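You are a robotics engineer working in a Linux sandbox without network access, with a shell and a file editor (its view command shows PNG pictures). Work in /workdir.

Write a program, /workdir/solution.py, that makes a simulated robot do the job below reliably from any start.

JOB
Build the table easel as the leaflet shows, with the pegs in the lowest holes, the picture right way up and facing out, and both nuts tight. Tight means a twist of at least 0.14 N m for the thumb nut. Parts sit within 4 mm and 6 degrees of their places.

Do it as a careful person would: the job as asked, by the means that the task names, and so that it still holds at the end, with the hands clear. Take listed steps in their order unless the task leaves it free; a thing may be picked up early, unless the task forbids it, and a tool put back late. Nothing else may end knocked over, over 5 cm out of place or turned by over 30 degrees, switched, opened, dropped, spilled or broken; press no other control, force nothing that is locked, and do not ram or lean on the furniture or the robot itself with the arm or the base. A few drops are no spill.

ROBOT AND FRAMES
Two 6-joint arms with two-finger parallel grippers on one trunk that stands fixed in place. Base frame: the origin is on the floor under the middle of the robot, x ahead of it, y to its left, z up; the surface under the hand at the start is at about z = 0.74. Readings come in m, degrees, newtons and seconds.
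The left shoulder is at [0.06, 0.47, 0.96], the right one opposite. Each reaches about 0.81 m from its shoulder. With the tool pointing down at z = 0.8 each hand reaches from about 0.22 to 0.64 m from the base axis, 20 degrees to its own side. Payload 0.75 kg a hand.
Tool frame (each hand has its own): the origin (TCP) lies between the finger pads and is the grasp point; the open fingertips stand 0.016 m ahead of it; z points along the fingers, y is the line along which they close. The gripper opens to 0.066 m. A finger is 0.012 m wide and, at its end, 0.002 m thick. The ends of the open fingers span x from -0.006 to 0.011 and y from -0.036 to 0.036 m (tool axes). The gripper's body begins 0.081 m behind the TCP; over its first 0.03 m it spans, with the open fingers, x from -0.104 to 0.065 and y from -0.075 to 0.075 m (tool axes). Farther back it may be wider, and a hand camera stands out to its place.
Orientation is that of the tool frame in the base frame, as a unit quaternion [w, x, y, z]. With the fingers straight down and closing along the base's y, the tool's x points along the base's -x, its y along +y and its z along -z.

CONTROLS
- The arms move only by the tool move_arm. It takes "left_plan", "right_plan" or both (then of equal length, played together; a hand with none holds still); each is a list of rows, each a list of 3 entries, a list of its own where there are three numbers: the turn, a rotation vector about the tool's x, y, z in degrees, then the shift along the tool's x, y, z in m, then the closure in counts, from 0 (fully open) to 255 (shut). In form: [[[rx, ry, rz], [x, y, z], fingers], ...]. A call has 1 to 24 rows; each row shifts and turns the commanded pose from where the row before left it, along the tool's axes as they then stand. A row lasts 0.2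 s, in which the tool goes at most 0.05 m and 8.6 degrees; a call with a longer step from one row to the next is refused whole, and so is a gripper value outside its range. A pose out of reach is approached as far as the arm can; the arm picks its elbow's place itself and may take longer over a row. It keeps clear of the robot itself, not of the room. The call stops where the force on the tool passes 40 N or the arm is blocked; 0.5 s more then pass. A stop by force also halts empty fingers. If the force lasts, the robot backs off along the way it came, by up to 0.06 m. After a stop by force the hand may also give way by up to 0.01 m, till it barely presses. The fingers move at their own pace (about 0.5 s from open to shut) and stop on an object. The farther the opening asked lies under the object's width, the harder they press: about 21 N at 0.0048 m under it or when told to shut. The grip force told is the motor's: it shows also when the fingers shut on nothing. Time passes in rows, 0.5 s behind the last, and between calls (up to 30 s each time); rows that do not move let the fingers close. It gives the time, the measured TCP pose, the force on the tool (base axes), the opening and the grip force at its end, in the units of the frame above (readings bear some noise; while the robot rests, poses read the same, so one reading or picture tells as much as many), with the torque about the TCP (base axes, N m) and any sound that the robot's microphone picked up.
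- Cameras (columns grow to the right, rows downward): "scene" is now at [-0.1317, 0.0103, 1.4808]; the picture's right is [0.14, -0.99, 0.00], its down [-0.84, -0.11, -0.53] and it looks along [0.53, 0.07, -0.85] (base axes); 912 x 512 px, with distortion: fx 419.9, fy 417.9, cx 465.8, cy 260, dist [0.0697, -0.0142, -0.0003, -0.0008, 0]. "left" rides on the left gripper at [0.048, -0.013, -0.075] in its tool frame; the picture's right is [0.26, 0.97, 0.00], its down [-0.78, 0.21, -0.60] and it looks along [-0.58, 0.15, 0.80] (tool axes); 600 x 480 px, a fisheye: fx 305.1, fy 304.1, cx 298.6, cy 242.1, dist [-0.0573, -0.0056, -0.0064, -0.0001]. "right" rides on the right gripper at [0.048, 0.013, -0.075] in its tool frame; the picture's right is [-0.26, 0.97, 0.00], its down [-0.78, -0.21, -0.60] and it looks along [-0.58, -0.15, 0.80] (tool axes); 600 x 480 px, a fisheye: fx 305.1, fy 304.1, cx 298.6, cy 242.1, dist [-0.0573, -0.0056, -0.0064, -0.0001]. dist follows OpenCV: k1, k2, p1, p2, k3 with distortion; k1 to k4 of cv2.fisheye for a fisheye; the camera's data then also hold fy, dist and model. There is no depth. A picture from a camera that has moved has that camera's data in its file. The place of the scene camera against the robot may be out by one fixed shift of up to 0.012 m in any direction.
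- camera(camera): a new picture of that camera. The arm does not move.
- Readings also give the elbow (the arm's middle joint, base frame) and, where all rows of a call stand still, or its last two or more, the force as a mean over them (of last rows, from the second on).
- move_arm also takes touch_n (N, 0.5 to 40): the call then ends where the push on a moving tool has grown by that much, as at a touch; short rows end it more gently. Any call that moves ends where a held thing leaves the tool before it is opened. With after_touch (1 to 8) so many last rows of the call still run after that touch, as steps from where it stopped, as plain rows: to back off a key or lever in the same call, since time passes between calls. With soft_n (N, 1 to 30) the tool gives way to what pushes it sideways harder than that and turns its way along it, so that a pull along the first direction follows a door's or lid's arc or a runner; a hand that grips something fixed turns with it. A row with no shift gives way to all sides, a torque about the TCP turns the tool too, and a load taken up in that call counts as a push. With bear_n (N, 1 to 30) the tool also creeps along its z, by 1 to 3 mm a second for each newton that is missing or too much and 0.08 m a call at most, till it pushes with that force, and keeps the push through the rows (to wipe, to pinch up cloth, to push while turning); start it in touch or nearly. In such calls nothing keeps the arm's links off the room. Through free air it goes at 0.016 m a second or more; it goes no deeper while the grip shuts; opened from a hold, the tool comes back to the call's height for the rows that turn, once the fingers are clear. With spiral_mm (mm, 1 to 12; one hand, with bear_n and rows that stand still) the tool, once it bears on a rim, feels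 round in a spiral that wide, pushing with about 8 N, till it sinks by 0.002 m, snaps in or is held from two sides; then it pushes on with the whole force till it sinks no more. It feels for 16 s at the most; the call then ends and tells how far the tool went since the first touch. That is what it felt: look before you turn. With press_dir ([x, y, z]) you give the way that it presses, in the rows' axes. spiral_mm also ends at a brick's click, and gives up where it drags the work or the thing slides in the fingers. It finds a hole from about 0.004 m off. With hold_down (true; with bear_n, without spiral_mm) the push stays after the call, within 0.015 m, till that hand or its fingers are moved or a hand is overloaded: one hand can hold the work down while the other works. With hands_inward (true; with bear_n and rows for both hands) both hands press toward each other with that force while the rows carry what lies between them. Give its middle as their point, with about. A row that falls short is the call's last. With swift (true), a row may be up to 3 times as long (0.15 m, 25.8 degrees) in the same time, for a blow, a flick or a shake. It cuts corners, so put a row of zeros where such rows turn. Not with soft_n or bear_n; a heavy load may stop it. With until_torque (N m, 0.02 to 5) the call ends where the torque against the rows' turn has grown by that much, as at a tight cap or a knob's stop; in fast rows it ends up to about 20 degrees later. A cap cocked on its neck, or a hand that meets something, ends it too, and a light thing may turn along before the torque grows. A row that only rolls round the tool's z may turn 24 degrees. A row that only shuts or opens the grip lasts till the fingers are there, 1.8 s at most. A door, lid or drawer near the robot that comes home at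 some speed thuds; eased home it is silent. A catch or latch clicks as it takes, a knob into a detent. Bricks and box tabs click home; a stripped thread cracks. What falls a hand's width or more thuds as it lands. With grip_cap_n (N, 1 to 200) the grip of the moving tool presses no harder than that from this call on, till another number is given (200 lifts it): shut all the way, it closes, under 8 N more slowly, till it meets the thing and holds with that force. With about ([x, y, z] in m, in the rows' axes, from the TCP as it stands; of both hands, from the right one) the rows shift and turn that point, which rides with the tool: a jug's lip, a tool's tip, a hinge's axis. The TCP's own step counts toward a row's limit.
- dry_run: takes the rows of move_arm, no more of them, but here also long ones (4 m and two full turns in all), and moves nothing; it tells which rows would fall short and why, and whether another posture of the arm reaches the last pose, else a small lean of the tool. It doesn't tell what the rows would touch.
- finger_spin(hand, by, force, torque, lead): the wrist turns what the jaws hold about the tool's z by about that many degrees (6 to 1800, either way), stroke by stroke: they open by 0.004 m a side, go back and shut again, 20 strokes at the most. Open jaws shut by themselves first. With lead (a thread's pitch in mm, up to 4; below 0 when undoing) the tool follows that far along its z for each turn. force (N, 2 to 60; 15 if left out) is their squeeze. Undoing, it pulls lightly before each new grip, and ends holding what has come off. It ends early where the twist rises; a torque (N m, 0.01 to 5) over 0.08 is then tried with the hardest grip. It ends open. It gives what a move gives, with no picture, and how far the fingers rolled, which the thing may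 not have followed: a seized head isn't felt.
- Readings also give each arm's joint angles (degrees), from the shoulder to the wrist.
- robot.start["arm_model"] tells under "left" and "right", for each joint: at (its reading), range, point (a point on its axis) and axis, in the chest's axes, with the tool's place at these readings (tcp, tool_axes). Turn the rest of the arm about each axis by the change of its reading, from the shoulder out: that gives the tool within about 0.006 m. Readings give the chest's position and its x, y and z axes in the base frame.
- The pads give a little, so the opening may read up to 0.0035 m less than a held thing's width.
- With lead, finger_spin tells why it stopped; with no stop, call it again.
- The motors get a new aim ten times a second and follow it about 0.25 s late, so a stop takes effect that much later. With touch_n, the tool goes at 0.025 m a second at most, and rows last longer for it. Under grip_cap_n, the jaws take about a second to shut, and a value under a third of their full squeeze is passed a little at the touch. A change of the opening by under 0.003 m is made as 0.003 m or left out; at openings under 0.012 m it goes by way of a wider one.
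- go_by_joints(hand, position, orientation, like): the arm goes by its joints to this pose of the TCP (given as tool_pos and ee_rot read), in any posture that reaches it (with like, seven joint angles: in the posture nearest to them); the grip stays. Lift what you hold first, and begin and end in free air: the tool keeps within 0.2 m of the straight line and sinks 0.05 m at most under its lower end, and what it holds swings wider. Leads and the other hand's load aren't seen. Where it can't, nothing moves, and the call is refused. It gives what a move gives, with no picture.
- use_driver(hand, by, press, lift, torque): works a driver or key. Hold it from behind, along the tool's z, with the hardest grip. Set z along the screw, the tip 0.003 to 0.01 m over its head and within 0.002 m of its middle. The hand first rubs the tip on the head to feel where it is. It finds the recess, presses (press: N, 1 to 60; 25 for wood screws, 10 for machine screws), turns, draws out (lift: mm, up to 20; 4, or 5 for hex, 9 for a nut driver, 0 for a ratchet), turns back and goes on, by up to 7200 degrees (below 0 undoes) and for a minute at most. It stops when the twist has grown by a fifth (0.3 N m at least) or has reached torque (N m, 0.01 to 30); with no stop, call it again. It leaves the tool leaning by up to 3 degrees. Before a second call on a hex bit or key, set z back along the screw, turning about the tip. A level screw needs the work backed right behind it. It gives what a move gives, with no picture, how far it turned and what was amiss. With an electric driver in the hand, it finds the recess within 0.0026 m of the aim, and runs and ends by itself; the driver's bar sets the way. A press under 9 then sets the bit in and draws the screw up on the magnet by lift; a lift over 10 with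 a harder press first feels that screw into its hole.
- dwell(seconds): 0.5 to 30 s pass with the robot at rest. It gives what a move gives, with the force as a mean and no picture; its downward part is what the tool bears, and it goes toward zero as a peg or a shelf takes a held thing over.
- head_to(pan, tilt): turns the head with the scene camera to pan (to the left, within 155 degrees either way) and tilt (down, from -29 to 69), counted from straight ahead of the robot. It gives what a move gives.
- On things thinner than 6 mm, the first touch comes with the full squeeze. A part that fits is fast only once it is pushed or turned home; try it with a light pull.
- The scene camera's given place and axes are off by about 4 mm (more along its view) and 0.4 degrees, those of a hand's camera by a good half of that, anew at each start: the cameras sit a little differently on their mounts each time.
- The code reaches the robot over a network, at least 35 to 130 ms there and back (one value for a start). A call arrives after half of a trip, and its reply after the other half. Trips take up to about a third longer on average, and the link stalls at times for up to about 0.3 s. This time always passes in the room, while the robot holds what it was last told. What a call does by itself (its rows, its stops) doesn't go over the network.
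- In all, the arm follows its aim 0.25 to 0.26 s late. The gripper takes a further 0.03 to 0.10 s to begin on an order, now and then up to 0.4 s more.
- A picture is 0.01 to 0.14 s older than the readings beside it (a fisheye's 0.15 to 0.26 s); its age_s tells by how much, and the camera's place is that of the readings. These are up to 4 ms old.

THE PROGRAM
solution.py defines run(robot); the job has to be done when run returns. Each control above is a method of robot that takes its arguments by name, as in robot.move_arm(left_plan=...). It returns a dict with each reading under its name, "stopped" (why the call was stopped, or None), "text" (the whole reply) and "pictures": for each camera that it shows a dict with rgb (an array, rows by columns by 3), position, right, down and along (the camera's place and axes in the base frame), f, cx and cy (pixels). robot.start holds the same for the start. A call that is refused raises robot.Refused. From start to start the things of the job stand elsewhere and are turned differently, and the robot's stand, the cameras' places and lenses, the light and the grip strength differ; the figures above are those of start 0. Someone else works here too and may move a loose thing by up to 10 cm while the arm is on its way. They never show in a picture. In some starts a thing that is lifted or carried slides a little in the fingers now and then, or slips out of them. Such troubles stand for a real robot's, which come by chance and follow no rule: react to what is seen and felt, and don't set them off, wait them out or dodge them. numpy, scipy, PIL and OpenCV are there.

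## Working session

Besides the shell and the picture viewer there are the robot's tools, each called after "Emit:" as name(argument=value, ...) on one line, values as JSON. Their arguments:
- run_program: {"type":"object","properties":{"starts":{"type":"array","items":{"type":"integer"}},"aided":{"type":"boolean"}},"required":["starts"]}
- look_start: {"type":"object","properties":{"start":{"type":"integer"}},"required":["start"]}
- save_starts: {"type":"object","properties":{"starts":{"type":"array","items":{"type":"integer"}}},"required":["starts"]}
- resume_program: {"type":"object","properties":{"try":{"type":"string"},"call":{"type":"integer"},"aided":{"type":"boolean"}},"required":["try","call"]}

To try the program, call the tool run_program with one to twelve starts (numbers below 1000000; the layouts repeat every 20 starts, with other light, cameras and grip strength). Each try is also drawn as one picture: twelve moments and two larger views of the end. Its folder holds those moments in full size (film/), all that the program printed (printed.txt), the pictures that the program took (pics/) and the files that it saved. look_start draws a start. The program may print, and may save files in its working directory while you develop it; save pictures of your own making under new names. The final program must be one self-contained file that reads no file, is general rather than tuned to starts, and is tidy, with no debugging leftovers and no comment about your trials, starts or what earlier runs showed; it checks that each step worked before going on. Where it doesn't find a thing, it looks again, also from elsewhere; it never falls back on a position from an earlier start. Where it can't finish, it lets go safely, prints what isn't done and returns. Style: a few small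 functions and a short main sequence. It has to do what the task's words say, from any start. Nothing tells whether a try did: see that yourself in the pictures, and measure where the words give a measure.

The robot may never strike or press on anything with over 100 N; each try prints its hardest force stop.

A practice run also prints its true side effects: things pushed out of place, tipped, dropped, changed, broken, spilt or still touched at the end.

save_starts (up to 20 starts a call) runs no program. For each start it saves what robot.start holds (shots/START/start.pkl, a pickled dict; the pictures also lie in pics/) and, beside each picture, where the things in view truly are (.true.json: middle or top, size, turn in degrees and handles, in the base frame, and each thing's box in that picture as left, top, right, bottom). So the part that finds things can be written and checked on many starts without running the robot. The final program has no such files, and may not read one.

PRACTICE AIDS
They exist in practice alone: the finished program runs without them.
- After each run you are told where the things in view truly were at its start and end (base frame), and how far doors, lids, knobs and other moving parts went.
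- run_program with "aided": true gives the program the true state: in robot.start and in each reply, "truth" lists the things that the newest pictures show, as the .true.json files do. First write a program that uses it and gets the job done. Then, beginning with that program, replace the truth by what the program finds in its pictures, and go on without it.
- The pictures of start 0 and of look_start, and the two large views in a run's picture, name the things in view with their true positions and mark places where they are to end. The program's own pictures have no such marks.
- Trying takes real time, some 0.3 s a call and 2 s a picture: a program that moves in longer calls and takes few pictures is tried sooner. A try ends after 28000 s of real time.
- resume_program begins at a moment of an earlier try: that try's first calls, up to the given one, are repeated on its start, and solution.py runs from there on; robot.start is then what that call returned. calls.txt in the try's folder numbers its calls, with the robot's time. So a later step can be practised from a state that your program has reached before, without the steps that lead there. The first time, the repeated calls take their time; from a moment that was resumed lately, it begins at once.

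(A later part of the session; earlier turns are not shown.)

```bash
cd /workdir; cat src/a_geo.py src/b_shapes.py
```

```text
"""Builds the table easel with two arms.

Lengths are in mm and angles in degrees. Every part, link and camera is a Frame whose pose is
refined by matching its model's edges to the pictures; this also calibrates the arms.
"""
from collections import namedtuple
from contextlib import contextmanager, suppress
from functools import cached_property
from itertools import groupby, product

import cv2
import numpy as np
from scipy.spatial import ConvexHull
from scipy.spatial.transform import Rotation

inv, norm = np.linalg.inv, np.linalg.norm
X, Y, Z = np.eye(3)
RAD = np.pi / 180
rng = np.random.default_rng(0)


class Trouble(Exception):
    """A step did not work."""


def drawn(options):
    return options[rng.integers(len(options))]


# ---------------------------------------------------------------- geometry

def pose(shift=(0, 0, 0), spin=(0, 0, 0)):
    T = np.eye(4)
    T[:3, :3] = cv2.Rodrigues(np.asarray(spin, float) * RAD)[0]
    T[:3, 3] = shift
    return T


def turn(spin):
    return pose(spin=spin)


def spin_of(T):
    return Rotation.from_matrix(T[:3, :3]).as_rotvec() / RAD


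def at(T, points):
    return np.asarray(points, float) @ T[:3, :3].T + T[:3, 3]


def unit(v):
    return v / norm(v, axis=-1, keepdims=True)


def aimed(origin, z, y):
    """The pose at origin with this z axis and a y axis as near as can be to the given one."""
    T = pose(origin)
    z = unit(np.asarray(z, float))
    x = unit(np.cross(y, z))
    T[:3, :3] = np.c_[x, np.cross(z, x), z]
    return T


def line(A, B, pace):
    """Poses on the straight way from A to B, at most pace mm (or half as many degrees) apart."""
    spin, shift = spin_of(inv(A) @ B), B[:3, 3] - A[:3, 3]
    n = int(max(norm(shift), 2 * norm(spin)) / pace) + 1
    return [pose(shift * k / n) @ A @ turn(spin * k / n) for k in range(1, n + 1)]


# ---------------------------------------------------------------- kinematics

LINKS = [((0, 0, 0), Z), ((0, 0, 0), Y), ((59.55, 0, 300), Y), ((0, 0, 300), Z), ((0, 0, 0), Y), ((0, 0, 199.7), Z)]
LOW, HIGH = np.array([[-120, -60, 8, -168, 10, -168], [120, 66, 150, 168, 121, 168]], float)


def chain(shoulder, q):
    """The poses of an arm's six links; the last is the tool."""
    poses = [shoulder]
    for (offset, axis), angle in zip(LINKS, q):
        poses.append(poses[-1] @ pose(offset, axis * angle))
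    return poses[1:]


def jacobian(poses, point):
    """How a point of the tool shifts, and how the tool turns, with each joint."""
    axes = np.array([T[:3, :3] @ axis for T, (_, axis) in zip(poses, LINKS)])
    return np.cross(axes, [point - T[:3, 3] for T in poses]).T * RAD, axes.T


def inverse(T):
    """Joint angles (elbow up, wrist unflipped) for a tool pose in the shoulder's frame, or None."""
    (upper, _), (fore, _), (hand, _) = LINKS[2], LINKS[3], LINKS[5]
    wrist, a, b = T[:3, 3] - hand[2] * T[:3, 2], norm(upper), fore[2]
    cosine = (wrist @ wrist - a * a - b * b) / (2 * a * b)
    if abs(cosine) > 1:
        return None
    bend, crank = np.arccos(cosine), np.arctan2(upper[0], upper[2])
    lean = np.arctan2(np.hypot(*wrist[:2]), wrist[2]) - np.arctan2(b * np.sin(bend), a + b * cosine)
    q = np.array([np.arctan2(wrist[1], wrist[0]), lean - crank, bend + crank]) / RAD
    R = (turn(Z * q[0]) @ turn(Y * (q[1] + q[2]))).T @ T
    wrist = np.arctan2([R[1, 2], np.hypot(R[0, 2], R[1, 2]), R[2, 1]], [R[0, 2], R[2, 2], -R[2, 0]])
    return np.r_[q, wrist / RAD]


# ---------------------------------------------------------------- shapes

def box(x, y, z):
    return np.array(list(product(x, y, z)), float)


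def ring(radius, z, n=24):
    angle = (np.arange(n) + 0.5) * 2 * np.pi / n
    return np.c_[radius * np.cos(angle), radius * np.sin(angle), np.full(n, z)]


def drum(radius, z0, z1, n=24):
    return np.vstack([ring(radius, z0, n), ring(radius, z1, n)])


def square(side, z):
    return ring(side / 2 ** 0.5, z, 4)


def pair(points, y=60):
    return [points + Y * y, points - Y * y]


class Shape:
    """Convex solids and the outlines of their holes, sampled along the edges. Of a black shape only the contour shows."""

    def __init__(self, solids, holes=(), spacing=3.0, black=False):
        self.solids, self.black, edges = [], black, []
        for corners in solids:
            hull = ConvexHull(corners)
            self.solids.append(np.unique(hull.equations.round(4), axis=0))
            for f, g in ((f, g) for f, row in enumerate(hull.neighbors) for g in row if g > f):
                ends = corners[np.intersect1d(hull.simplices[f], hull.simplices[g])]
                if hull.equations[f, :3] @ hull.equations[g, :3] < 0.999:
                    edges.append((*ends, *hull.equations[[f, g], :3], 0))
        for rim in holes:
            normal = unit(np.cross(rim[1] - rim[0], rim[2] - rim[1]))
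            edges += [(a, b, normal, normal, 1) for a, b in zip(rim, np.roll(rim, 1, 0))]
        samples = []
        for a, b, left, right, hole in edges:
            n = max(1, round(norm(b - a) * (1 + hole) / spacing))
            samples += [(a + (b - a) * (k + 0.5) / n, unit(b - a), left, right, X * hole) for k in range(n)]
        self.points, self.along, self.left, self.right, hole = np.array(samples).transpose(1, 0, 2)
        self.hole = hole[:, 0] > 0
        self.rounded = ((self.left * self.right).sum(1) > 0.8) & ~self.hole | black
        self.bare = sum((self.points @ s[:, :3].T + s[:, 3]).max(1) < 0.2 for s in self.solids) == 1
        self.corners = np.vstack(solids)
        self.probes = np.vstack([self.points[::2], self.corners])
        self.middle = (self.corners.min(0) + self.corners.max(0)) / 2

    def outline(self, eye):
        """Which samples lie on an edge that faces the eye."""
        sight = unit(eye - self.points)
        a, b = (sight * self.left).sum(1), (sight * self.right).sum(1)
        return self.bare & np.where(self.rounded, a * b < 0, np.maximum(a, b) > 0.02 + 0.23 * self.hole)


def finger(side, levels):
    """A piece of a finger from its cross sections (z, x range, y range)."""
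    return np.vstack([box(x, np.multiply(y, side), [z]) for z, x, y in levels])


BEAM = pose((16.3, 0, 51.4), Y * 8)
MORTISE_DEPTH, PEG_HOLE, SHOULDER, STUD_TIP = 37.1, 66.8, 250.4, 272.0
BASE = Shape(pair(box((-115, 115), (-10, 10), (0, 29.3)), 100.2)
             + [box((-110, -50), (-90.2, 90.2), (2, 20.7)), box((85.6, 110), (-90.2, 90.2), (4.5, 23.4)),
                at(BEAM, box((-20, 20), (-90.2, 90.2), (-45.5, 0)))],
             [ring(23.4, 20.7) - X * 80] + [at(BEAM, rim) for rim in pair(square(16.9, 0))])
UPRIGHT = Shape([np.vstack([square(16, 0), square(16, 238.4), square(9.6, SHOULDER)]), drum(2.9, SHOULDER, STUD_TIP, 12)],
                [at(pose(Z * (PEG_HOLE + 25 * k), Y * face), ring(3.2, 8, 12)) for k in range(3) for face in (90, -90)])
PEG = Shape([np.vstack([drum(7.2, 0, 18), drum(8, 0.8, 17.2)]), np.vstack([drum(2.95, -24.2, 0, 12), ring(2.15, -25, 12)])],
            spacing=2, black=True)
LEDGE = Shape([box((-36.8, 16.2), (-105, 105), (0, 16)), box((-36.8, -30.4), (-105, 105), (16, 25))],
              pair(square(17.5, 16)) + pair(square(17.5, 0)[::-1]))
CLAMP = Shape([box((-33, 16), (-85, 85), (0, 13.5)), box((-33, -27), (-85, 85), (-6.5, 0))],
              pair(square(17.5, 13.5)) + pair(square(17.5, 0)[::-1]))
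RAIL = Shape([box((-11, 11), (-80, 80), (0, 12))], pair(ring(4.2, 12, 12)) + pair(ring(4.2, 0, 12)[::-1]))
CANVAS = Shape([box((-7.5, 7.5), (-89, 89), (0, 127))])
NUT = Shape([drum(13.9, 5, 15), drum(8.1, 0, 5)], [ring(3.25, 15, 12), ring(3.25, 0, 12)[::-1]], spacing=2)
POT = Shape([np.vstack([ring(21.1, 0), ring(23.3, 46)])])
BOARD = Shape([box((-160, 160), (-400, 400), (-9, 0)), box((37, 53), (265, 365), (0.5, 40))]
              + [box((x - 6, x + 6), (145, 235), (0.5, 12)) for x in (60, -80)]
              + [box((x - 3.8, x + 3.8), (-325, -205), (0.5, 14)) for x in (112.3, 137.7)]
              + [rest - Y * 265 for rest in pair(box((45.7, 74.3), (-6, 6), (0.5, 9)), 35)], spacing=5)
TIP, KNUCKLE = (16.4, (-1.4, 9.1), (0, 0.6)), (-38, (-20.2, 19.7), (5.1, 25.3))
FINGERS = [Shape([finger(side, [TIP, KNUCKLE])]) for side in (1, -1)]
KNUCKLES = [Shape([finger(side, [KNUCKLE, (-46, (-24, 27), (5, 28)), (-60, (-26, 29), (6, 28))]),
                   finger(side, [(-60, (-18, 20), (5.5, 26)), (-74, (-18, 20), (5.5, 26))])], spacing=8) for side in (1, -1)]
PALM = Shape([box((-24, 27), (-76, 76), (-106, -74)), drum(38, -232, -106, 8),
              np.vstack([box([-90], (-28, 28), [-91]), box([-108], (-28, 28), (-108, -125)),
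                         box((-75, -25), (-28, 28), [-142]), box([-25], (-28, 28), [-106])])], spacing=10)
STALK = Shape([box((27, 64), (-11, 11), (-94, -68))], spacing=8)
UPPER_ARM = Shape([box((-30, 60), (-30, 30), (0, 320))], spacing=20)
FOREARM = Shape([box((-28, 28), (-32, 32), (0, 300))], spacing=15)
```

```bash
cd /workdir; cat src/c_see.py src/e_world.py
```

```text
# ---------------------------------------------------------------- estimation

BLURS = (6, 3.5, 2, 1.2)


class Frame:
    """A pose relative to a parent. All frames share one vector of errors and its covariance."""
    every, error, cov = [], np.zeros(0), np.zeros((0, 0))

    def __init__(self, parent, nominal, sigma=0, shape=None):
        self.slot, self.shape = slice(len(Frame.error), len(Frame.error) + 6), shape
        Frame.every.append(self)
        Frame.error, Frame.cov = np.pad(Frame.error, (0, 6)), np.pad(Frame.cov, (0, 6))
        self.put(parent, nominal, sigma)

    def put(self, parent, nominal, sigma):
        self.parent, self.nominal = parent, nominal
        self.forget(0, sigma)

    def lay(self, parent, nominal, sigma):
        """The same, with sigma along the parent's axes and about the shape's middle."""
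        self.put(parent, nominal, 0)
        back, middle = nominal[:3, :3].T, self.shape.middle
        root = np.block([[back, np.cross(middle, back.T).T * RAD], [np.zeros((3, 3)), back]]) * sigma
        Frame.cov[self.slot, self.slot] = root @ root.T

    def rebase(self):
        """Takes the present estimate as the nominal pose."""
        self.nominal = self.nominal @ self.offset
        Frame.error[self.slot] = 0

    def forget(self, kept, sigma=0):
        """Keeps only this share of what is known about the frame's error."""
        kept = np.ones(6) * kept
        Frame.error[self.slot] *= kept
        Frame.cov[self.slot] *= kept[:, None]
        Frame.cov[:, self.slot] *= kept
        self.loosen(np.sqrt(1 - kept ** 2) * sigma)

    def loosen(self, sigma):
        Frame.cov[self.slot, self.slot] += np.diag(np.ones(6) * np.square(sigma))

    @property
    def offset(self):
        return pose(*Frame.error[self.slot].reshape(2, 3))

    @property
    def T(self):
        return (self.parent.T if self.parent else np.eye(4)) @ self.nominal @ self.offset

    def lever(self):
        """The frame's shift (at the world's origin) and spin for a unit of each error."""
        lever = self.parent.lever() if self.parent else np.zeros((6, len(Frame.error)))
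        R, origin = self.T[:3, :3], self.T[:3, 3]
        lever[:, self.slot] = np.block([[R, np.cross(origin, R.T).T * RAD], [np.zeros((3, 3)), R]])
        return lever


def planes(placed):
    """The faces of (shape, pose) pairs in the world, and where each solid's faces begin."""
    solids = [faces @ inv(T) for shape, T in placed for faces in shape.solids]
    return np.vstack(solids).astype(np.float32), np.cumsum([0] + [len(s) for s in solids[:-1]])


def hidden(points, eye, faces, starts):
    """Which points have a solid between them and the eye."""
    a = (faces @ np.r_[eye, 1] + 0.4)[:, None].astype(np.float32)
    b = faces[:, :3] @ points.T.astype(np.float32) + faces[:, 3:] + 0.4
    crossing = a / (a - b + 1e-9)
    enter = np.maximum.reduceat(np.where(a > 0, np.where(b < 0, crossing, 2), 0), starts)
    leave = np.minimum.reduceat(np.where((a <= 0) & (b > 0), crossing, 1), starts)
    return (enter < leave).any(0)


def camera_pose(picture):
    return aimed(np.multiply(picture["position"], 1000), picture["along"], picture["down"])


class View:
    """A picture, with the camera that took it and the robot's links that may block it."""

    def __init__(self, picture, eye, blockers):
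        self.picture, self.eye, self.blockers, self.fixed = picture, eye, blockers, None
        self.size = np.array(picture["rgb"].shape[1::-1])

    @cached_property
    def image(self):
        return cv2.GaussianBlur((self.picture["rgb"].astype(np.float32) / 255) ** 1.8, (0, 0), 0.7)

    @cached_property
    def ridges(self):
        """For each blur and each of eight directions, how much stronger the edges are than around them."""
        gx, gy = (cv2.Sobel(self.image ** 0.6, -1, *order) / 8 for order in ((1, 0), (0, 1)))
        xx, xy, yy = (np.einsum("ijk,ijk->ij", a, b) for a, b in ((gx, gx), (gx, gy), (gy, gy)))
        angles, maps = np.arange(8, dtype=np.float32) * np.pi / 8, {}
        rises = [np.sqrt(abs(xx * c * c + 2 * xy * c * s + yy * s * s)) for c, s in zip(np.cos(angles), np.sin(angles))]
        for blur in BLURS:
            smooth = [cv2.GaussianBlur(250 * rise / (rise + 0.03), (0, 0), blur) for rise in rises]
            maps[blur] = np.stack([(m - cv2.blur(m, (int(5 * blur) * 2 + 1,) * 2)).clip(-127, 127).astype(np.int8) for m in smooth])
        return maps

    def fix(self):
        """Keeps the view usable after the arms have moved."""
        self.fixed = self.eye.T, [(link.shape, link.T) for link in self.blockers]
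        return self

    @property
    def T(self):
        return self.fixed[0] if self.fixed else self.eye.T

    def project(self, points):
        p, (x, y, z) = self.picture, np.moveaxis(at(inv(self.T), points), -1, 0)
        d, r = p["dist"], np.hypot(x, y) + 1e-9
        angle = np.minimum(np.arctan2(r, z), 1.3)
        if p.get("model") == "fisheye":
            scale = angle * np.polyval([*d[::-1], 1], angle ** 2) / r
        else:
            scale = np.tan(angle) * np.polyval([d[4], d[1], d[0], 1], np.tan(angle) ** 2) / r
        return np.stack([p["f"] * x * scale + p["cx"], p["fy"] * y * scale + p["cy"]], -1)

    def shows(self, points, others):
        """Which points are in the picture and not hidden by the robot or the other (shape, pose) pairs."""
        pixels, T = self.project(points), self.T
        ok = ((pixels > 4) & (pixels < self.size - 5)).all(1) & (unit(points - T[:3, 3]) @ T[:3, 2] > 0.55)
        links = self.fixed[1] if self.fixed else [(link.shape, link.T) for link in self.blockers]
        ok[ok] = ~hidden(points[ok], T[:3, 3], *planes(links + others))
        return ok

    def edges(self, bodies, scene):
        """For each body in view, the indices of its visible edge samples. A black one does not show before the robot."""
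        others, found = [(body.shape, body.T) for body in scene], {}
        facing = [np.flatnonzero(body.shape.outline(at(inv(body.T), self.T[:3, 3]))) for body in bodies]
        shown = self.shows(np.vstack([at(b.T, b.shape.points[k]) for b, k in zip(bodies, facing)]), others)
        for body, k, ok in zip(bodies, facing, np.split(shown, np.cumsum([len(k) for k in facing]))):
            if body.shape.black:
                ok &= self.shows(1.6 * at(body.T, body.shape.points[k]) - 0.6 * self.T[:3, 3], [])
            if ok.sum() > 4:
                found[body] = k[ok]
        return found

    def predict(self, body, k):
        """Pixels of edge samples, the edges' normals, and how the pixels move with the errors."""
        T = body.T
        points = at(T, body.shape.points[k])
        pixels = self.project(points)
        slope = np.stack([self.project(points + 0.01 * axis) - pixels for axis in (X, Y, Z)], 2) * 100
        normals = unit(np.einsum("nij,nj->ni", slope, body.shape.along[k] @ T[:3, :3].T))[:, ::-1] * (1, -1)
        lever = body.lever() - (0 if self.fixed else self.eye.lever())
        return pixels, normals, np.concatenate([slope, np.cross(points[:, None], slope) * RAD], 2), lever

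    def nearest_edges(self, pixels, normals, reach):
        """How far along each normal the nearest edge lies, and how clear it is (0 to 1)."""
        across, colours = np.arange(-reach - 1.5, reach + 2)[:, None] * normals[:, None], 0
        for aside in (-1.2, 0, 1.2):
            spots = ((pixels + aside * normals[:, ::-1] * (1, -1))[:, None] + across).astype(np.float32)
            colours = colours + cv2.remap(self.image, spots, None, cv2.INTER_LINEAR, borderMode=cv2.BORDER_REPLICATE) / 3
        rise = norm(np.diff(colours, axis=1), axis=2)
        a, b, c = rise[:, :-2], rise[:, 1:-1], rise[:, 2:]
        offset = np.arange(-reach, reach + 1) + np.clip(0.5 * (a - c) / np.minimum(a - 2 * b + c, -1e-6), -0.5, 0.5)
        contrast = b / (colours[:, 1:-2] + colours[:, 2:-1] + 0.01).mean(2) ** 0.45
        clear = np.where((b >= a) & (b > c) & (contrast > 0.013), contrast / (contrast + 0.045), 0)
        best = np.arange(len(pixels)), (clear * np.exp(-(offset / reach) ** 2)).argmax(1)
        return offset[best], clear[best]

    def edge_strength(self, pixels, normals, blur):
        """How much the edges across these normals stand out at these pixels."""
        direction = np.rint(np.arctan2(normals[..., 1], normals[..., 0]) / np.pi * 8).astype(int) % 8
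        u, v = (np.rint(pixels[..., k].clip(0, self.size[k] - 1)).astype(np.int16) for k in (0, 1))
        return self.ridges[blur][direction, v, u]


def search(views, bodies, scene):
    """Sets the errors to the random draw that best lays the bodies' edges on those in the pictures."""
    prior, basis = Frame.error.copy(), None
    for blur in BLURS + BLURS[-1:]:
        samples = []
        for view in views:
            found = view.edges(bodies, scene)
            share = 350 / len(views) / max(1, sum(map(len, found.values())))
            for body, k in found.items():
                pixels, normals, slope, lever = view.predict(body, rng.permutation(k)[:int(len(k) * share) + 1])
                samples.append((view, pixels, normals, slope @ lever))
        if not samples:
            return
        if basis is None:
            variance, axes = np.linalg.eigh(Frame.cov)
            root, motion = axes * np.sqrt(variance.clip(0)), np.vstack([s[3] for s in samples])
            _, spread, axes = np.linalg.svd(np.vstack(motion @ root) / len(motion) ** 0.5, full_matrices=False)
            if spread[0] < 1.2:
                return
            basis, spread = root @ axes[spread > 0.4].T, spread[spread > 0.4]
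            draws, best = np.zeros((1, len(spread))), 0
        if blur > 2 and blur > spread[0]:
            continue
        jitter = 1.1 if len(draws) == 1 else np.minimum(0.4, 1.3 * blur / spread) * rng.uniform(0.2, 1, (2000, 1))
        noise = rng.normal(size=(8000 if len(draws) == 1 else 2000, len(spread))) * jitter
        draws = np.vstack([draws, draws[rng.integers(len(draws), size=len(noise))] + noise])
        steps = (draws - best).astype(np.float32)
        score = sum(view.edge_strength(np.float32(pixels) + np.tensordot(steps, np.float32(motion @ basis), (1, 2)), normals, blur).sum(1)
                    for view, pixels, normals, motion in samples)
        draws = draws[np.argsort(0.004 * score.max() * (draws ** 2).sum(1) - score)[:20]]
        best = draws[0]
        Frame.error = prior + basis @ best


def fit(views, bodies, scene):
    """Updates all frames from the pictures. Gives each body's share of matched edges and their number."""
    prior = Frame.error.copy()
    search(views, bodies, scene)
    reaches, rounds = [4, 3, 2, 2], 0
    while reaches:
        reach, rounds = reaches[0], rounds + 1
        info, pull, tally = 0 * Frame.cov, 0 * prior, {body: np.zeros(2) for body in bodies}
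        for view in views:
            for body, k in view.edges(bodies, scene).items():
                pixels, normals, slope, lever = view.predict(body, k)
                miss, clear = view.nearest_edges(pixels, normals, reach)
                matched = (abs(miss) < reach / 2) & (clear > 0)
                tally[body] += matched.sum(), len(k)
                weight = clear / (1 + (3 * miss / reach) ** 2) * (matched.mean() > 0.3)
                weight *= min(1, 30 / (weight.sum() + 1e-9)) / (reach / 4) ** 2
                rows = np.einsum("ni,nij->nj", normals, slope)
                info += lever.T @ (rows.T * weight @ rows) @ lever
                pull += lever.T @ (rows.T @ (weight * miss))
        cov = np.linalg.solve(np.eye(len(prior)) + Frame.cov @ info, Frame.cov)
        step = prior + cov @ (pull + info @ (Frame.error - prior)) - Frame.error
        Frame.error = Frame.error + step
        if step @ info @ step < 25 or rounds > 8:
            del reaches[0]
    Frame.cov = (cov + cov.T) / 2
    return {body: (hits / max(n, 1), n) for body, (hits, n) in tally.items()}


def refit(views, bodies, scene, doubts):
    """Fits bodies whose frames may have moved by these sigmas or, if that fits clearly better, by some times more.
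    Gives their matched share; a poor match changes nothing."""
    start, results = (Frame.error.copy(), Frame.cov.copy()), []
    for scale in (1, 3, 8):
        Frame.error, Frame.cov = map(np.copy, start)
        for frame, sigma in doubts:
            frame.loosen(np.multiply(sigma, scale))
        prior = Frame.error.copy(), Frame.cov.copy()
        shares, counts = np.transpose(list(fit(views, bodies, scene).values()))
        share = (shares @ counts + 6) / (counts.sum() + 10)
        if scale == 1 or share > 0.68:
            results.append((share - 0.04 * scale ** 0.5, share, (Frame.error, Frame.cov) if share > 0.45 else prior))
        if share > 0.76 or not doubts:
            break
    _, share, (Frame.error, Frame.cov) = max(results, key=lambda result: result[0])
    return share
# ---------------------------------------------------------------- the work place

PLATFORM = Shape([box((-200, 182), (-700, 700), (600, 835))] + pair(drum(85, 836, 930, 8) + X * 60, 470), spacing=25)
SURROUNDINGS = Shape([box((-200, 600), (-900, 700), (-60, -9)), box((205, 315), (-255, -115), (-9, 18)),
                      box((-200, 200), (-900, -470), (-9, 70)), box((-500, 600), (670, 800), (-9, 700)),
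                      box((480, 600), (-900, 700), (-9, 700)), box((-100, 600), (-900, 700), (660, 700)),
                      np.vstack([box((180, 450), (-50, 520), [-9]), box((235, 450), (-50, 520), [265])])], spacing=25)
SNUG = (0.6, 0.6, 0.2, 0.2, 0.2, 0.3)


class Cell:
    """The robot and what it knows of the things before it."""

    def __init__(self, robot):
        self.robot, self.lenses = robot, robot.start["pictures"]
        self.left, self.right = self.arms = Arm(self, "left", 1), Arm(self, "right", -1)
        self.head = Frame(None, camera_pose(self.lenses["scene"]), (6, 6, 6, 0.35, 0.35, 0.35))
        self.platform = Frame(None, pose(), 0, PLATFORM)
        self.board = board = Frame(None, pose((420, 0, 749)), (70, 50, 1, 0, 0, 2), BOARD)
        self.base = Frame(board, pose(X * 30), SNUG, BASE)
        self.stand = Frame(self.base, BEAM @ pose(-Z * MORTISE_DEPTH))
        self.uprights = [Frame(board, pose((125, y, 20), -Y * 90), 0.3, UPRIGHT) for y in (165, 215)]
        self.pegs = [Frame(board, pose((35.5, y, 27.8), -Y * 94), (0.4, 0.4, 0.6, 1, 1.5, 0), PEG) for y in (287, 343)]
        self.clamp = Frame(board, pose((-3.5, -265, 9.5)), SNUG, CLAMP)
        self.canvas = Frame(board, pose((125, -265, 0)), SNUG, CANVAS)
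        self.scene = [board, self.base, self.clamp, self.canvas] + self.uprights + self.pegs
        self.ledge, self.rail, self.pot, *self.nuts = [
            Frame(board, pose((x, y, 0)), 0, shape)
            for shape, x, y in [(LEDGE, -100, -265), (RAIL, 60, -265), (POT, 0, 340)] + [(NUT, -50, 340)] * 2]
        self.homes, self.matches, self.taken_from, self.views = {}, {}, [], []

    def note(self, reply):
        for arm in self.arms:
            arm.read(reply)
        return reply

    @property
    def easel(self):
        return [part for part in self.scene if part.parent in (self.base, self.stand, *self.uprights)]

    @property
    def holder(self):
        return next((arm for arm in self.arms if arm.held), None)

    @property
    def brink(self):
        """The least x at which a thing that falls stays on the table."""
        return self.board.T[0, 3] - 120

    @property
    def loose(self):
        return [part for part in self.scene if part.parent is self.board and part is not self.base]

    @property
    def strays(self):
        """The loose parts whose edges have lately not been where they should be."""
        return [part for part, (hits, count) in self.matches.items()
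                if part in self.loose and not part.shape.black and hits < 0.38 * (count - 40)]

    def other(self, arm):
        return self.right if arm is self.left else self.left

    def obstacles(self, arm, *ignored, also=()):
        """What this arm has to keep clear of; with no arm, only the things."""
        things = self.scene + [self.platform] + (self.other(arm).bulk + [self.other(arm).stalk] if arm else [])
        return Obstacles([(t.shape, t.T) for t in things if t not in ignored] + [(SURROUNDINGS, self.board.T), *also])

    def view(self, arm=None):
        """A new picture from an arm's camera or from the head."""
        name = arm.name if arm else "scene"
        picture = self.robot.camera(camera=name)["pictures"][name]
        blockers = self.left.bulk + self.right.bulk + [a.stalk for a in self.arms if a is not arm] + [self.platform]
        return View(picture, arm.eye if arm else self.head, blockers)

    def look(self, arms, *groups):
        """Takes pictures with these arms; fits these (bodies, doubts) in turn, then all the other things."""
        for arm in arms:
            arm.rest()
        views = [self.view(arm) for arm in arms]
        shares = [refit(views, bodies, self.scene, doubts) for bodies, doubts in groups]
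        rest = [b for b in self.scene if not any(b in bodies for bodies, _ in groups)]
        others = fit(views, rest, self.scene) if rest else {}
        self.matches = {body: self.matches.get(body, 0) * (0.7 if count else 1) + np.multiply((share, 1), count)
                        for body, (share, count) in others.items()}
        self.views = [view.fix() for view in views]
        self.platform.nominal = pose(self.right.drift(aimed((250, -250, 790), -Z, X)))
        return shares

    def viewpoints(self, arm, point, distances, obstacles, margin, count, side=None):
        """Free postures from which the arm's camera has the point in the clear part of its picture, with their views."""
        seat, found = inv(arm.hand.T) @ arm.eye.T, []
        side, spread = (Z * 0.4 + unit(arm.mount[:3, 3] - point) * 0.7, 0.8) if side is None else (side, 0.15)
        sight = inv(aimed(seat[:3, 3], (-0.33, -seat[1, 3] / 130, 0.94), Y))
        for _ in range(150 * count):
            back = unit(rng.normal(side, spread))
            q = arm.solve(aimed(point + back * rng.uniform(*distances), rng.normal(-back, 0.12), rng.normal(size=3)) @ sight)
            if back[2] > -0.1 and q is not None and slack(q) > 4 and obstacles.gap(arm.body(q, OPEN)) > margin:
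                view = View(self.lenses[arm.name], None, None)
                view.fixed = arm.tool(q) @ seat, [p for p in arm.body(q, OPEN) if p[0] is not STALK] + [(b.shape, b.T) for b in self.other(arm).bulk]
                found.append((q, view))
                if len(found) == count:
                    break
        return found

    def park(self, arm):
        home = arm.posture(aimed((290, 490 * arm.side, 1010), (0.1, 0, -1), Y))
        if abs(arm.q - home).max() > 4:
            arm.travel(home)
```

```bash
cd /workdir; cat src/d_move.py src/f_find.py
```

```text
# ---------------------------------------------------------------- the arms

WOBBLE = (0.6, 0.6, 0.6, 0.12, 0.12, 0.12)
SWING = np.array([9, 9, 7, 4, 5, 3])
OPEN, PAD = 66.0, np.array([3.8, 0, 16.4])


class Obstacles:
    """A snapshot of (shape, pose) pairs to keep clear of."""

    def __init__(self, placed):
        self.faces, self.starts = planes(placed)
        self.points = np.vstack([at(T, shape.probes) for shape, T in placed]).astype(np.float32)

    def gap(self, placed):
        """The least distance to these (shape, pose) pairs, up to 30 mm."""
        points = np.vstack([at(T, shape.probes) for shape, T in placed]).astype(np.float32)
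        near = self.points[((self.points > points.min(0) - 30) & (self.points < points.max(0) + 30)).all(1)]
        return min(np.maximum.reduceat(faces[:, :3] @ spots.T + faces[:, 3:], starts).min(initial=30)
                   for spots, (faces, starts) in ((points, (self.faces, self.starts)), (near, planes(placed))))


def slack(q):
    """How many degrees the joints are from their limits and the palm from the forearm. A straight elbow is unsteady."""
    return min((q - LOW).min(), (HIGH - q).min(), HIGH[4] + 25 * np.cos(q[5] * RAD) - q[4], (q[2] - 14) / 5)


class Arm:
    def __init__(self, cell, name, side):
        self.cell, self.name, self.side = cell, name, side
        self.mount = pose((60, 470 * side, 960))
        self.links = [Frame(None, self.mount, (5, 5, 2, 0.1, 0.1, 0))]
        for (_, axis), sigma, shape in zip(LINKS, (1.5, 0.8, 0.8, 4, 2, 2), (None, UPPER_ARM, FOREARM, None, None, None)):
            self.links.append(Frame(self.links[-1], pose(), np.r_[0, 0, 0, axis * sigma], shape))
        self.hand = Frame(self.links[-1], pose(), WOBBLE, PALM)
        self.jaws = [Frame(self.hand, pose(), 0, shape) for shape in FINGERS + KNUCKLES]
        self.bulk = [self.links[2], self.links[3], self.hand] + self.jaws
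        self.q, self.held, self.opening, self.trim = np.zeros(6), None, OPEN, np.zeros((2, 6))
        self.strained = False
        self.read(cell.robot.start)
        seat = inv(self.hand.T) @ camera_pose(cell.robot.start["pictures"][name])
        self.eye = Frame(self.hand, seat, (2.5, 2.5, 2.5, 0.25, 0.25, 0.25))
        self.clasp = Frame(self.hand, pose(PAD - Z * 5))
        self.stalk = Frame(self.hand, pose(Y * seat[1, 3]), 0, STALK)

    def read(self, reply):
        """Takes over the readings; the tool's position refines the rounded joint angles."""
        self.angles = reply[self.name + "_joint angles"]
        q = np.delete(self.angles, 2) * np.where([1, 0, 0, 1, 0, 1], -self.side, 1)
        poses = chain(self.mount, q)
        J, miss = jacobian(poses, poses[-1][:3, 3])[0], np.multiply(reply[self.name + "_tool_pos"], 1000) - poses[-1][:3, 3]
        q = q + J.T @ np.linalg.solve(J @ J.T + 20 * np.eye(3), miss)
        self.hand.forget(np.exp(-norm(q - self.q) / 40), WOBBLE)
        self.q, self.width = q, reply[self.name + "_grip_width"] * 1000
        self.torque = reply[self.name + "_wrist_torque"]
        for link, (offset, axis), angle in zip(self.links[1:], LINKS, q):
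            link.nominal = pose(offset, axis * angle)
        for jaw, side in zip(self.jaws, (1, -1, 1, -1)):
            jaw.nominal = pose(Y * side * self.width / 2)

    @property
    def bias(self):
        """What the joints' true angles have over their readings."""
        return np.array([Frame.error[link.slot][3:].sum() for link in self.links[1:]])

    def solve(self, T):
        """The joint readings at which the tool truly has this pose, or None."""
        q = inverse(inv(self.links[0].T) @ T @ inv(self.hand.offset))
        return None if q is None or slack(q - self.bias) < 0 else q - self.bias

    def posture(self, T):
        q = self.solve(T)
        if q is None:
            raise Trouble(f"the {self.name} arm does not reach")
        return q

    def tool(self, q):
        return chain(self.links[0].T, q + self.bias)[-1] @ self.hand.offset

    def drift(self, T):
        """How far the tool is reckoned to be from where it is read, at this pose."""
        return (self.tool(inverse(inv(self.mount) @ T)) - T)[:3, 3]

    def grasper(self, T, width):
        """The (shape, pose) pairs of the hand at this pose and opening."""
        jaws = [(jaw.shape, T @ pose(Y * side * width / 2)) for jaw, side in zip(self.jaws, (1, -1, 1, -1))]
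        return [(PALM, T), (STALK, T @ self.stalk.nominal)] + jaws

    def body(self, q, width, cargo=()):
        """The same with the forearm, at these readings, and with (shape, pose) pairs given in the tool's frame."""
        poses = chain(self.links[0].T, q + self.bias)
        T = poses[-1] @ self.hand.offset
        return [(FOREARM, poses[2])] + self.grasper(T, width) + [(shape, T @ load) for shape, load in cargo]

    @property
    def load(self):
        """The held part's pose in the tool's frame."""
        return inv(self.hand.T) @ self.held.T

    def pivoted(self, angle):
        """The same after the part has pivoted between the pads."""
        return self.clasp.nominal @ turn(Y * angle) @ inv(self.clasp.nominal) @ self.load

    @property
    def cargo(self):
        """The room that the held part takes up."""
        return [(self.held.shape, self.pivoted(angle)) for angle in (-7, 7) if self.held]

    def lead(self, q, way):
        """How far the aim has to lie ahead of joints that move this way, for their sag and friction."""
        poses = chain(pose(), q * (0, 1, 1, 1, 1, 1))
        weight = 0.008 * poses[2][0, 3] + 0.011 * at(poses[5], -Z * 140)[0]
        sag = np.array([0, -0.15 * weight, -0.1, 0, 0, 0])
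        friction = np.array([0.15, 0.15 + 0.17 * abs(weight), 0.4, 0.25, 0.25, 0.25])
        return sag + self.trim[0] + way * (friction + self.trim[1])

    def anchor(self):
        """Commands the present pose outright, so that the aim from which the rows count is known."""
        T = chain(self.mount, self.q + self.lead(self.q, np.zeros(6)))[-1]
        position, (x, y, z, w) = T[:3, 3].round(1), Rotation.from_matrix(T[:3, :3]).as_quat().round(4)
        self.aim = pose(position, Rotation.from_quat([x, y, z, w]).as_rotvec() / RAD)
        with suppress(self.cell.robot.Refused):
            self.cell.note(self.cell.robot.go_by_joints(hand=self.name, position=(position / 1000).tolist(),
                                                        orientation=[w, x, y, z], like=self.angles))

    def rows_to(self, q, way):
        """Rows that bring the aim there; they are rounded as the robot rounds them."""
        goal, rows = chain(self.mount, q + self.lead(q, way))[-1], []
        step = inv(self.aim) @ goal
        for left in range(int(max(norm(step[:3, 3]) / 45, norm(spin_of(step)) / 8)) + 1, 0, -1):
            step = inv(self.aim) @ goal
            spin, shift = (spin_of(step) / left).round(2), (step[:3, 3] / left).round(1)
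            self.aim = self.aim @ pose(shift, spin)
            rows.append([spin.tolist(), (shift / 1000).tolist(), self.closure])
        return rows

    @property
    def closure(self):
        return int(np.clip(round(255 * (1 - self.opening / OPEN)), 0, 255))

    def send(self, rows, **options):
        for first in range(0, len(rows), 24):
            reply = {"stopped": "refused"}
            with suppress(self.cell.robot.Refused):
                reply = self.cell.note(self.cell.robot.move_arm(**{self.name + "_plan": rows[first:first + 24]}, **options))
            if reply["stopped"] or any(words in reply["text"] for words in ("now the measured", "out of reach")):
                self.aim = chain(self.mount, self.q)[-1]
                raise Trouble(f"the {self.name} arm fell short: {reply['stopped'] or 'out of reach'}")

    def drive(self, path, learn=False):
        """Follows joint waypoints, one for each row. With learn, the way is free and the miss trims the lead."""
        rows, last, way = [], self.q, np.zeros(6)
        for q in path:
            moving = abs(q - last) * SWING > 0.3
            new = np.where(moving, np.sign(q - last), way)
            if len(path) > 1 and new[1] != way[1]:
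                rows += self.rows_to(last, new)
            last, way = np.where(moving, q, last), new
            rows += self.rows_to(last, way)
        self.strained = True
        self.send(rows)
        if learn:
            miss = np.clip(last - self.q, -0.6, 0.6) * 0.2
            self.trim = np.clip(self.trim * 0.97 + [miss * abs(way), miss * way], -0.8, 0.8)

    def follow(self, poses, learn=False):
        self.drive([self.posture(T) for T in poses], learn)

    def slide(self, T, pace=8, learn=False):
        self.follow(line(self.hand.T, T, pace), learn)

    def nudge(self, T, point, learn=False):
        """A short move of this point of the tool. The shoulder sticks and slips, so the other joints stand in for it."""
        q = self.posture(T)
        if norm(at(T, point) - at(self.hand.T, point)) > 12:
            return self.slide(T, 5, learn)
        poses = chain(self.mount, q)
        shift, spin = jacobian(poses, at(poses[-1], point))
        J = np.vstack([shift, spin * 0.3])
        spared = np.insert(np.linalg.lstsq(np.delete(J, 1, 1), J[:, 1], rcond=None)[0], 1, -1) * (q[1] - self.q[1])
        self.drive([q + spared * (norm(spin @ spared) < 1 and abs(spared).max() < 3)], learn)

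    def settle(self, T, point, within, tries=6):
        """Moves the tool through free air till this point of it is where the pose would have it."""
        for _ in range(tries):
            if norm(at(self.hand.T, point) - at(T, point)) < within and norm(spin_of(inv(T) @ self.hand.T)) < 1.2:
                return
            self.nudge(T, point, learn=True)

    def press(self, T, way, depth):
        """Aims at a pose with the soft joints strained, so that the fingertips bear along way on what they touch."""
        q = self.posture(T)
        poses = chain(self.mount, q)
        J = jacobian(poses, at(poses[-1], PAD))[0]
        self.drive([q + J.T @ way * depth / norm(J.T @ way) ** 2])

    def rest(self):
        """Takes the strain off the joints, so that they do not creep."""
        if self.strained:
            self.strained = False
            self.send(self.rows_to(self.q, np.zeros(6)))

    def grip(self, opening, force=200):
        self.opening = opening
        self.send([[[0, 0, 0], [0, 0, 0], self.closure]], grip_cap_n=force)

    def hold(self, part, grasp):
        """Takes the part as gripped. The pads centre and square it; only along them may it be off the planned grasp."""
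        miss, self.held = inv(self.clasp.nominal) @ inv(self.hand.T) @ part.T @ grasp @ self.clasp.nominal, part
        self.clasp.forget(0, (0.3, 0.3, 0.3, 0.6, 0.3, 0.6))
        part.put(self.clasp, pose(miss[:3, 3] * (1, 0, 1), spin_of(miss) * Y) @ inv(grasp @ self.clasp.nominal), 0)

    def route(self, goal):
        """Joint waypoints of a free way to the goal, from two random trees. A held part stays over the table."""
        obstacles, cargo = self.cell.obstacles(self, self.held), self.cargo
        ends = [(q, obstacles.gap(self.body(q, self.width, cargo))) for q in (self.q, goal)]

        def inset(q):
            return at(self.tool(q) @ cargo[0][1], cargo[0][0].middle)[0] - self.cell.brink if cargo else 0

        def free(a, b):
            for q in rng.permutation(np.linspace(a, b, int(norm((b - a) * SWING) / 14) + 2)[1:]):
                margin = min([16] + [gap - 2 + norm((q - end) * SWING) / 12 for end, gap in ends])
                if slack(q) < least_slack or inset(q) < least_inset or obstacles.gap(self.body(q, self.width, cargo)) < margin:
                    return False
            return True

        least_slack, least_inset = min(0, slack(self.q)), min(0, inset(self.q), inset(goal)) - 25
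        trees, path = ([[self.q]], [[goal]]), [self.q, goal] if free(self.q, goal) else None
        for attempt in range(0 if path else 600):
            own, other = trees[attempt % 2], trees[1 - attempt % 2]
            stem = drawn(own)
            q = stem[-1] + rng.random() * 0.5 * (other[0][0] - stem[-1]) + rng.normal((0, -40, -20, 0, 0, 0), 70) / SWING
            if free(stem[-1], q):
                own.append(stem + [q])
                twig = min(other, key=lambda t: norm((t[-1] - q) * SWING))
                if free(q, twig[-1]):
                    path = (own[-1] + twig[::-1])[::-1 if attempt % 2 else 1]
                    break
        if not path:
            raise Trouble(f"no free way for the {self.name} arm")
        for k in range(len(path) - 2, 0, -1):
            if free(path[k - 1], path[k + 1]):
                del path[k]
        return path

    def travel(self, goal):
        path, pace = self.route(goal), 22 if self.held else 32
        self.drive([q for a, b in zip(path, path[1:]) for q in np.linspace(a, b, int(norm((b - a) * SWING) / pace) + 2)[1:]])
        self.drive([goal], learn=True)

    def visit(self, goals):
        """Goes to the first of these postures to which there is a way."""
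        for goal in goals[:4]:
            with suppress(Trouble):
                return self.travel(goal)


# ---------------------------------------------------------------- finding things

FLAT = np.zeros(3)
RESTS = {LEDGE: [(FLAT, 0), (Y * 169, 18.8), (-Y * 90, 36.8)],
         CLAMP: [(FLAT, 9.5), (Y * 7, 2.5), (Y * 180, 13.5), (-Y * 90, 33)],
         RAIL: [(FLAT, 0), (FLAT, 9), (Y * 90, 11)],
         CANVAS: [(FLAT, 0)],
         POT: [(FLAT, 0), (Y * 87, 21)],
         PEG: [(Y * 78.4, 7.8), (X * 180, 18)],
         NUT: [(FLAT, 0), (X * 180, 15), (Y * 90, 13.5)],
         UPRIGHT: [(spin, height) for spin in (Y * 90, np.full(3, 69.28)) for height in (8, 20)]}


def guesses(cell, shape, views, centre, reach):
    """Resting poses round the centre (in the board's frame), the likeliest first."""
    board, found, steps = cell.board.T, [], np.arange(-reach, reach + 1, 5.0)
    spots = np.array([(x, y, -9 * (abs(x) > 165 or abs(y) > 405)) for x in steps + centre[0] for y in steps + centre[1]])
    for spin, height in RESTS[shape]:
        round_ = shape in (POT, NUT, PEG) and not spin[1]
        for yaw in [0] if round_ else np.arange(0, 360, np.clip(500 / np.ptp(shape.corners, axis=0).max(), 4, 20)):
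            T, score = pose(Z * height, Z * yaw) @ turn(spin), 0
            T = pose(-at(T, shape.middle) * (1, 1, 0)) @ T
            for view in views:
                k = np.flatnonzero(shape.outline(at(inv(board @ pose((*centre[:2], 0)) @ T), view.T[:3, 3])))
                k = k[np.linspace(0, len(k) - 1, 40).astype(int)]
                points = at(board, at(T, shape.points[k]) + spots[:, None])
                pixels = view.project(points)
                along = view.project(points + shape.along[k] @ (board @ T)[:3, :3].T) - pixels
                score += view.edge_strength(pixels, along[..., ::-1] * (1, -1), 2).mean(1)
            found += [(score[k], pose(spots[k]) @ T) for k in np.argsort(-score)[:40 if round_ else 3]]
    return [T for _, T in sorted(found, key=lambda f: -f[0])]


def meadow(cell, views, T):
    """How much greener than its top the bottom of a canvas's front looks at this pose; a little if it does not show."""
    others, tints = [(body.shape, body.T) for body in cell.scene], []
    for heights in ((18, 26, 34), (93, 101, 109)):
        points = at(T, box([-7.7], range(-75, 76, 10), heights))
        colours = [view.picture["rgb"][int(v), int(u)] for view in views if unit(points[24] - view.T[:3, 3]) @ T[:3, 0] > 0.3
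                   for u, v in view.project(points[view.shows(points, others)])]
        if len(colours) < 20:
            return 0.4
        tints.append(np.log(np.median(colours, 0) + 1) @ (-1, 2, -1))
    return tints[0] - tints[1]


def orient_canvas(cell, views):
    """Tells the canvas's front and bottom by the meadow in its picture."""
    canvas = cell.canvas
    flips = [canvas.T @ flip for flip in (pose(), turn(Z * 180), pose(Z * 127, X * 180), pose(Z * 127, Y * 180))]
    log('meadow',[round(meadow(cell,views,T),2) for T in flips])
    T = max(flips, key=lambda T: meadow(cell, views, T) + 0.01 * (T[0, 0] + T[2, 2]))
    canvas.lay(cell.board, inv(cell.board.T) @ T, SNUG)


def dark(views, point):
    """Whether the point looks dark in one of the pictures."""
    pixels = [view.project(point).clip(0, view.size - 1).astype(int) for view in views]
    return any(view.image[v, u].mean() < 0.7 * view.image.mean() for view, (u, v) in zip(views, pixels))


def locate(cell, part, views, centre, reach):
    """Tries to make out a part round the centre, lying flat or else tilted, and puts it in the scene."""
    shape, tried, best = part.shape, [], (0.58 if part.shape.black else 0.66, None, None)
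    obstacles, board = cell.obstacles(None, cell.board), Obstacles([(BOARD, cell.board.T)])
    tilt = 14 if shape in (POT, NUT, PEG) else 3
    for T in guesses(cell, shape, views, centre, reach):
        if len(tried) == 8:
            break
        if shape.black and not dark(views, at(cell.board.T @ T, Z * 9)):
            continue
        alike = any(norm(at(T, shape.corners) - at(old, shape.corners), axis=1).max() < 12 for old in tried)
        taken = any(norm(at(other.T, other.shape.middle) - at(cell.board.T @ T, shape.middle)) < 18 for other in cell.scene[1:])
        if not alike and not taken and obstacles.gap([(shape, cell.board.T @ pose(Z * 4) @ T)]) > -5:
            tried.append(T)
            for sigma, doubt in (((4, 4, 0.5, 0.5, 0.5, 3), 0), ((4, 4, 4, tilt, tilt, 3), 0.06)):
                part.lay(cell.board, T, sigma)
                share, count = fit(views, [part], cell.scene + [part])[part]
                score = share * count / (count + 25) - doubt + 0.1 * min(0, board.gap([(shape, part.T)]) + 2)
                if score > best[0]:
                    best = score, inv(cell.board.T) @ part.T, np.minimum(sigma, (1.5,) * 3 + (3, 3, 1))
    if best[1] is not None:
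        part.lay(cell.board, *best[1:])
        fit(views, [part], cell.scene + [part])
        cell.scene.append(part)
        if part is cell.canvas:
            orient_canvas(cell, views)
    log('locate',names(cell)[part],round(best[0],2),six(inv(cell.board.T)@part.T))
    return part in cell.scene


def seek(cell, part, centre, reach):
    """Looks for a part round the centre from ever new sides."""
    if part in cell.scene:
        cell.scene.remove(part)
    point, views, last = at(cell.board.T, (*centre[:2], 0)), [], inv(cell.board.T) @ part.T
    arm = min((a for a in cell.arms if not a.held), key=lambda a: norm(a.mount[:3, 3] - point))
    spots = point + rng.uniform(-reach, reach, (300, 3)) * (1, 1, 0) + Z * 8
    worth, others = np.exp(-(norm(spots - point, axis=1) / reach) ** 2), [(b.shape, b.T) for b in cell.scene]
    cell.park(cell.other(arm))
    arm.grip(OPEN)
    for _ in range(6):
        choice = cell.viewpoints(arm, rng.choice(spots, p=worth / worth.sum()), (190, 330), cell.obstacles(arm), 29, 25)
        ranked = sorted(choice, key=lambda c: -worth @ c[1].shows(spots, others) * (c[1].T[2, 3] > 900)
                        * min([norm(c[1].T[:3, 3] - view.T[:3, 3]) for view in views] + [120]))
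        arm.visit([q for q, _ in ranked])
        cell.look([arm])
        views += cell.views
        worth = worth * np.where(views[-1].shows(spots, others), 0.5, 1)
        if len(views) > 1 and locate(cell, part, views[-3:], centre, reach):
            return
    part.put(cell.board, last, 0)
    raise Trouble("it is not to be found")


def calibrate(cell, arm):
    """Looks at the board from six unlike postures, which shows the arm's true geometry."""
    been, views, doubts = [], [], [(link, np.r_[FLAT, axis * 0.12]) for link, (_, axis) in zip(arm.links[1:], LINKS)]
    for y, distances in zip((130, 200, 60, 300, 20, 260), [(330, 380)] * 2 + [(220, 320)] * 4):
        choice = cell.viewpoints(arm, at(cell.board.T, Y * y * arm.side), distances, cell.obstacles(arm), 29, 25)
        ranked = sorted(choice, key=lambda c: -min([norm(c[0] - old) for old in been] + [60]) * (c[1].T[2, 2] < -0.4)
                        * sum(map(len, c[1].edges(cell.scene, cell.scene).values())) ** 0.5)
        arm.visit([q for q, _ in ranked])
        been.append(arm.q)
        cell.look([arm], (arm.jaws[:2], []), (cell.scene, doubts))
        views += cell.views
    return views


def survey(cell):
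    """Calibrates the arms and finds the parts that have no fixed place on the board."""
    fit([cell.view()], cell.scene, cell.scene)
    for arm in cell.arms:
        arm.anchor()
        cell.park(arm)
    loose = {cell.left: [(cell.pot, 150)] + [(nut, 130) for nut in cell.nuts], cell.right: [(cell.ledge, 70), (cell.rail, 70)]}
    for arm, parts in loose.items():
        views = calibrate(cell, arm)
        for part, reach in parts:
            centre = part.nominal[:3, 3]
            views.sort(key=lambda view: -unit(at(inv(view.T) @ cell.board.T, centre))[2])
            if not locate(cell, part, views[:4], centre, reach):
                with suppress(Trouble):
                    seek(cell, part, centre, reach)
        cell.park(arm)
    orient_canvas(cell, views)
    cell.homes = {part: inv(cell.board.T) @ part.T for part in cell.scene}
```

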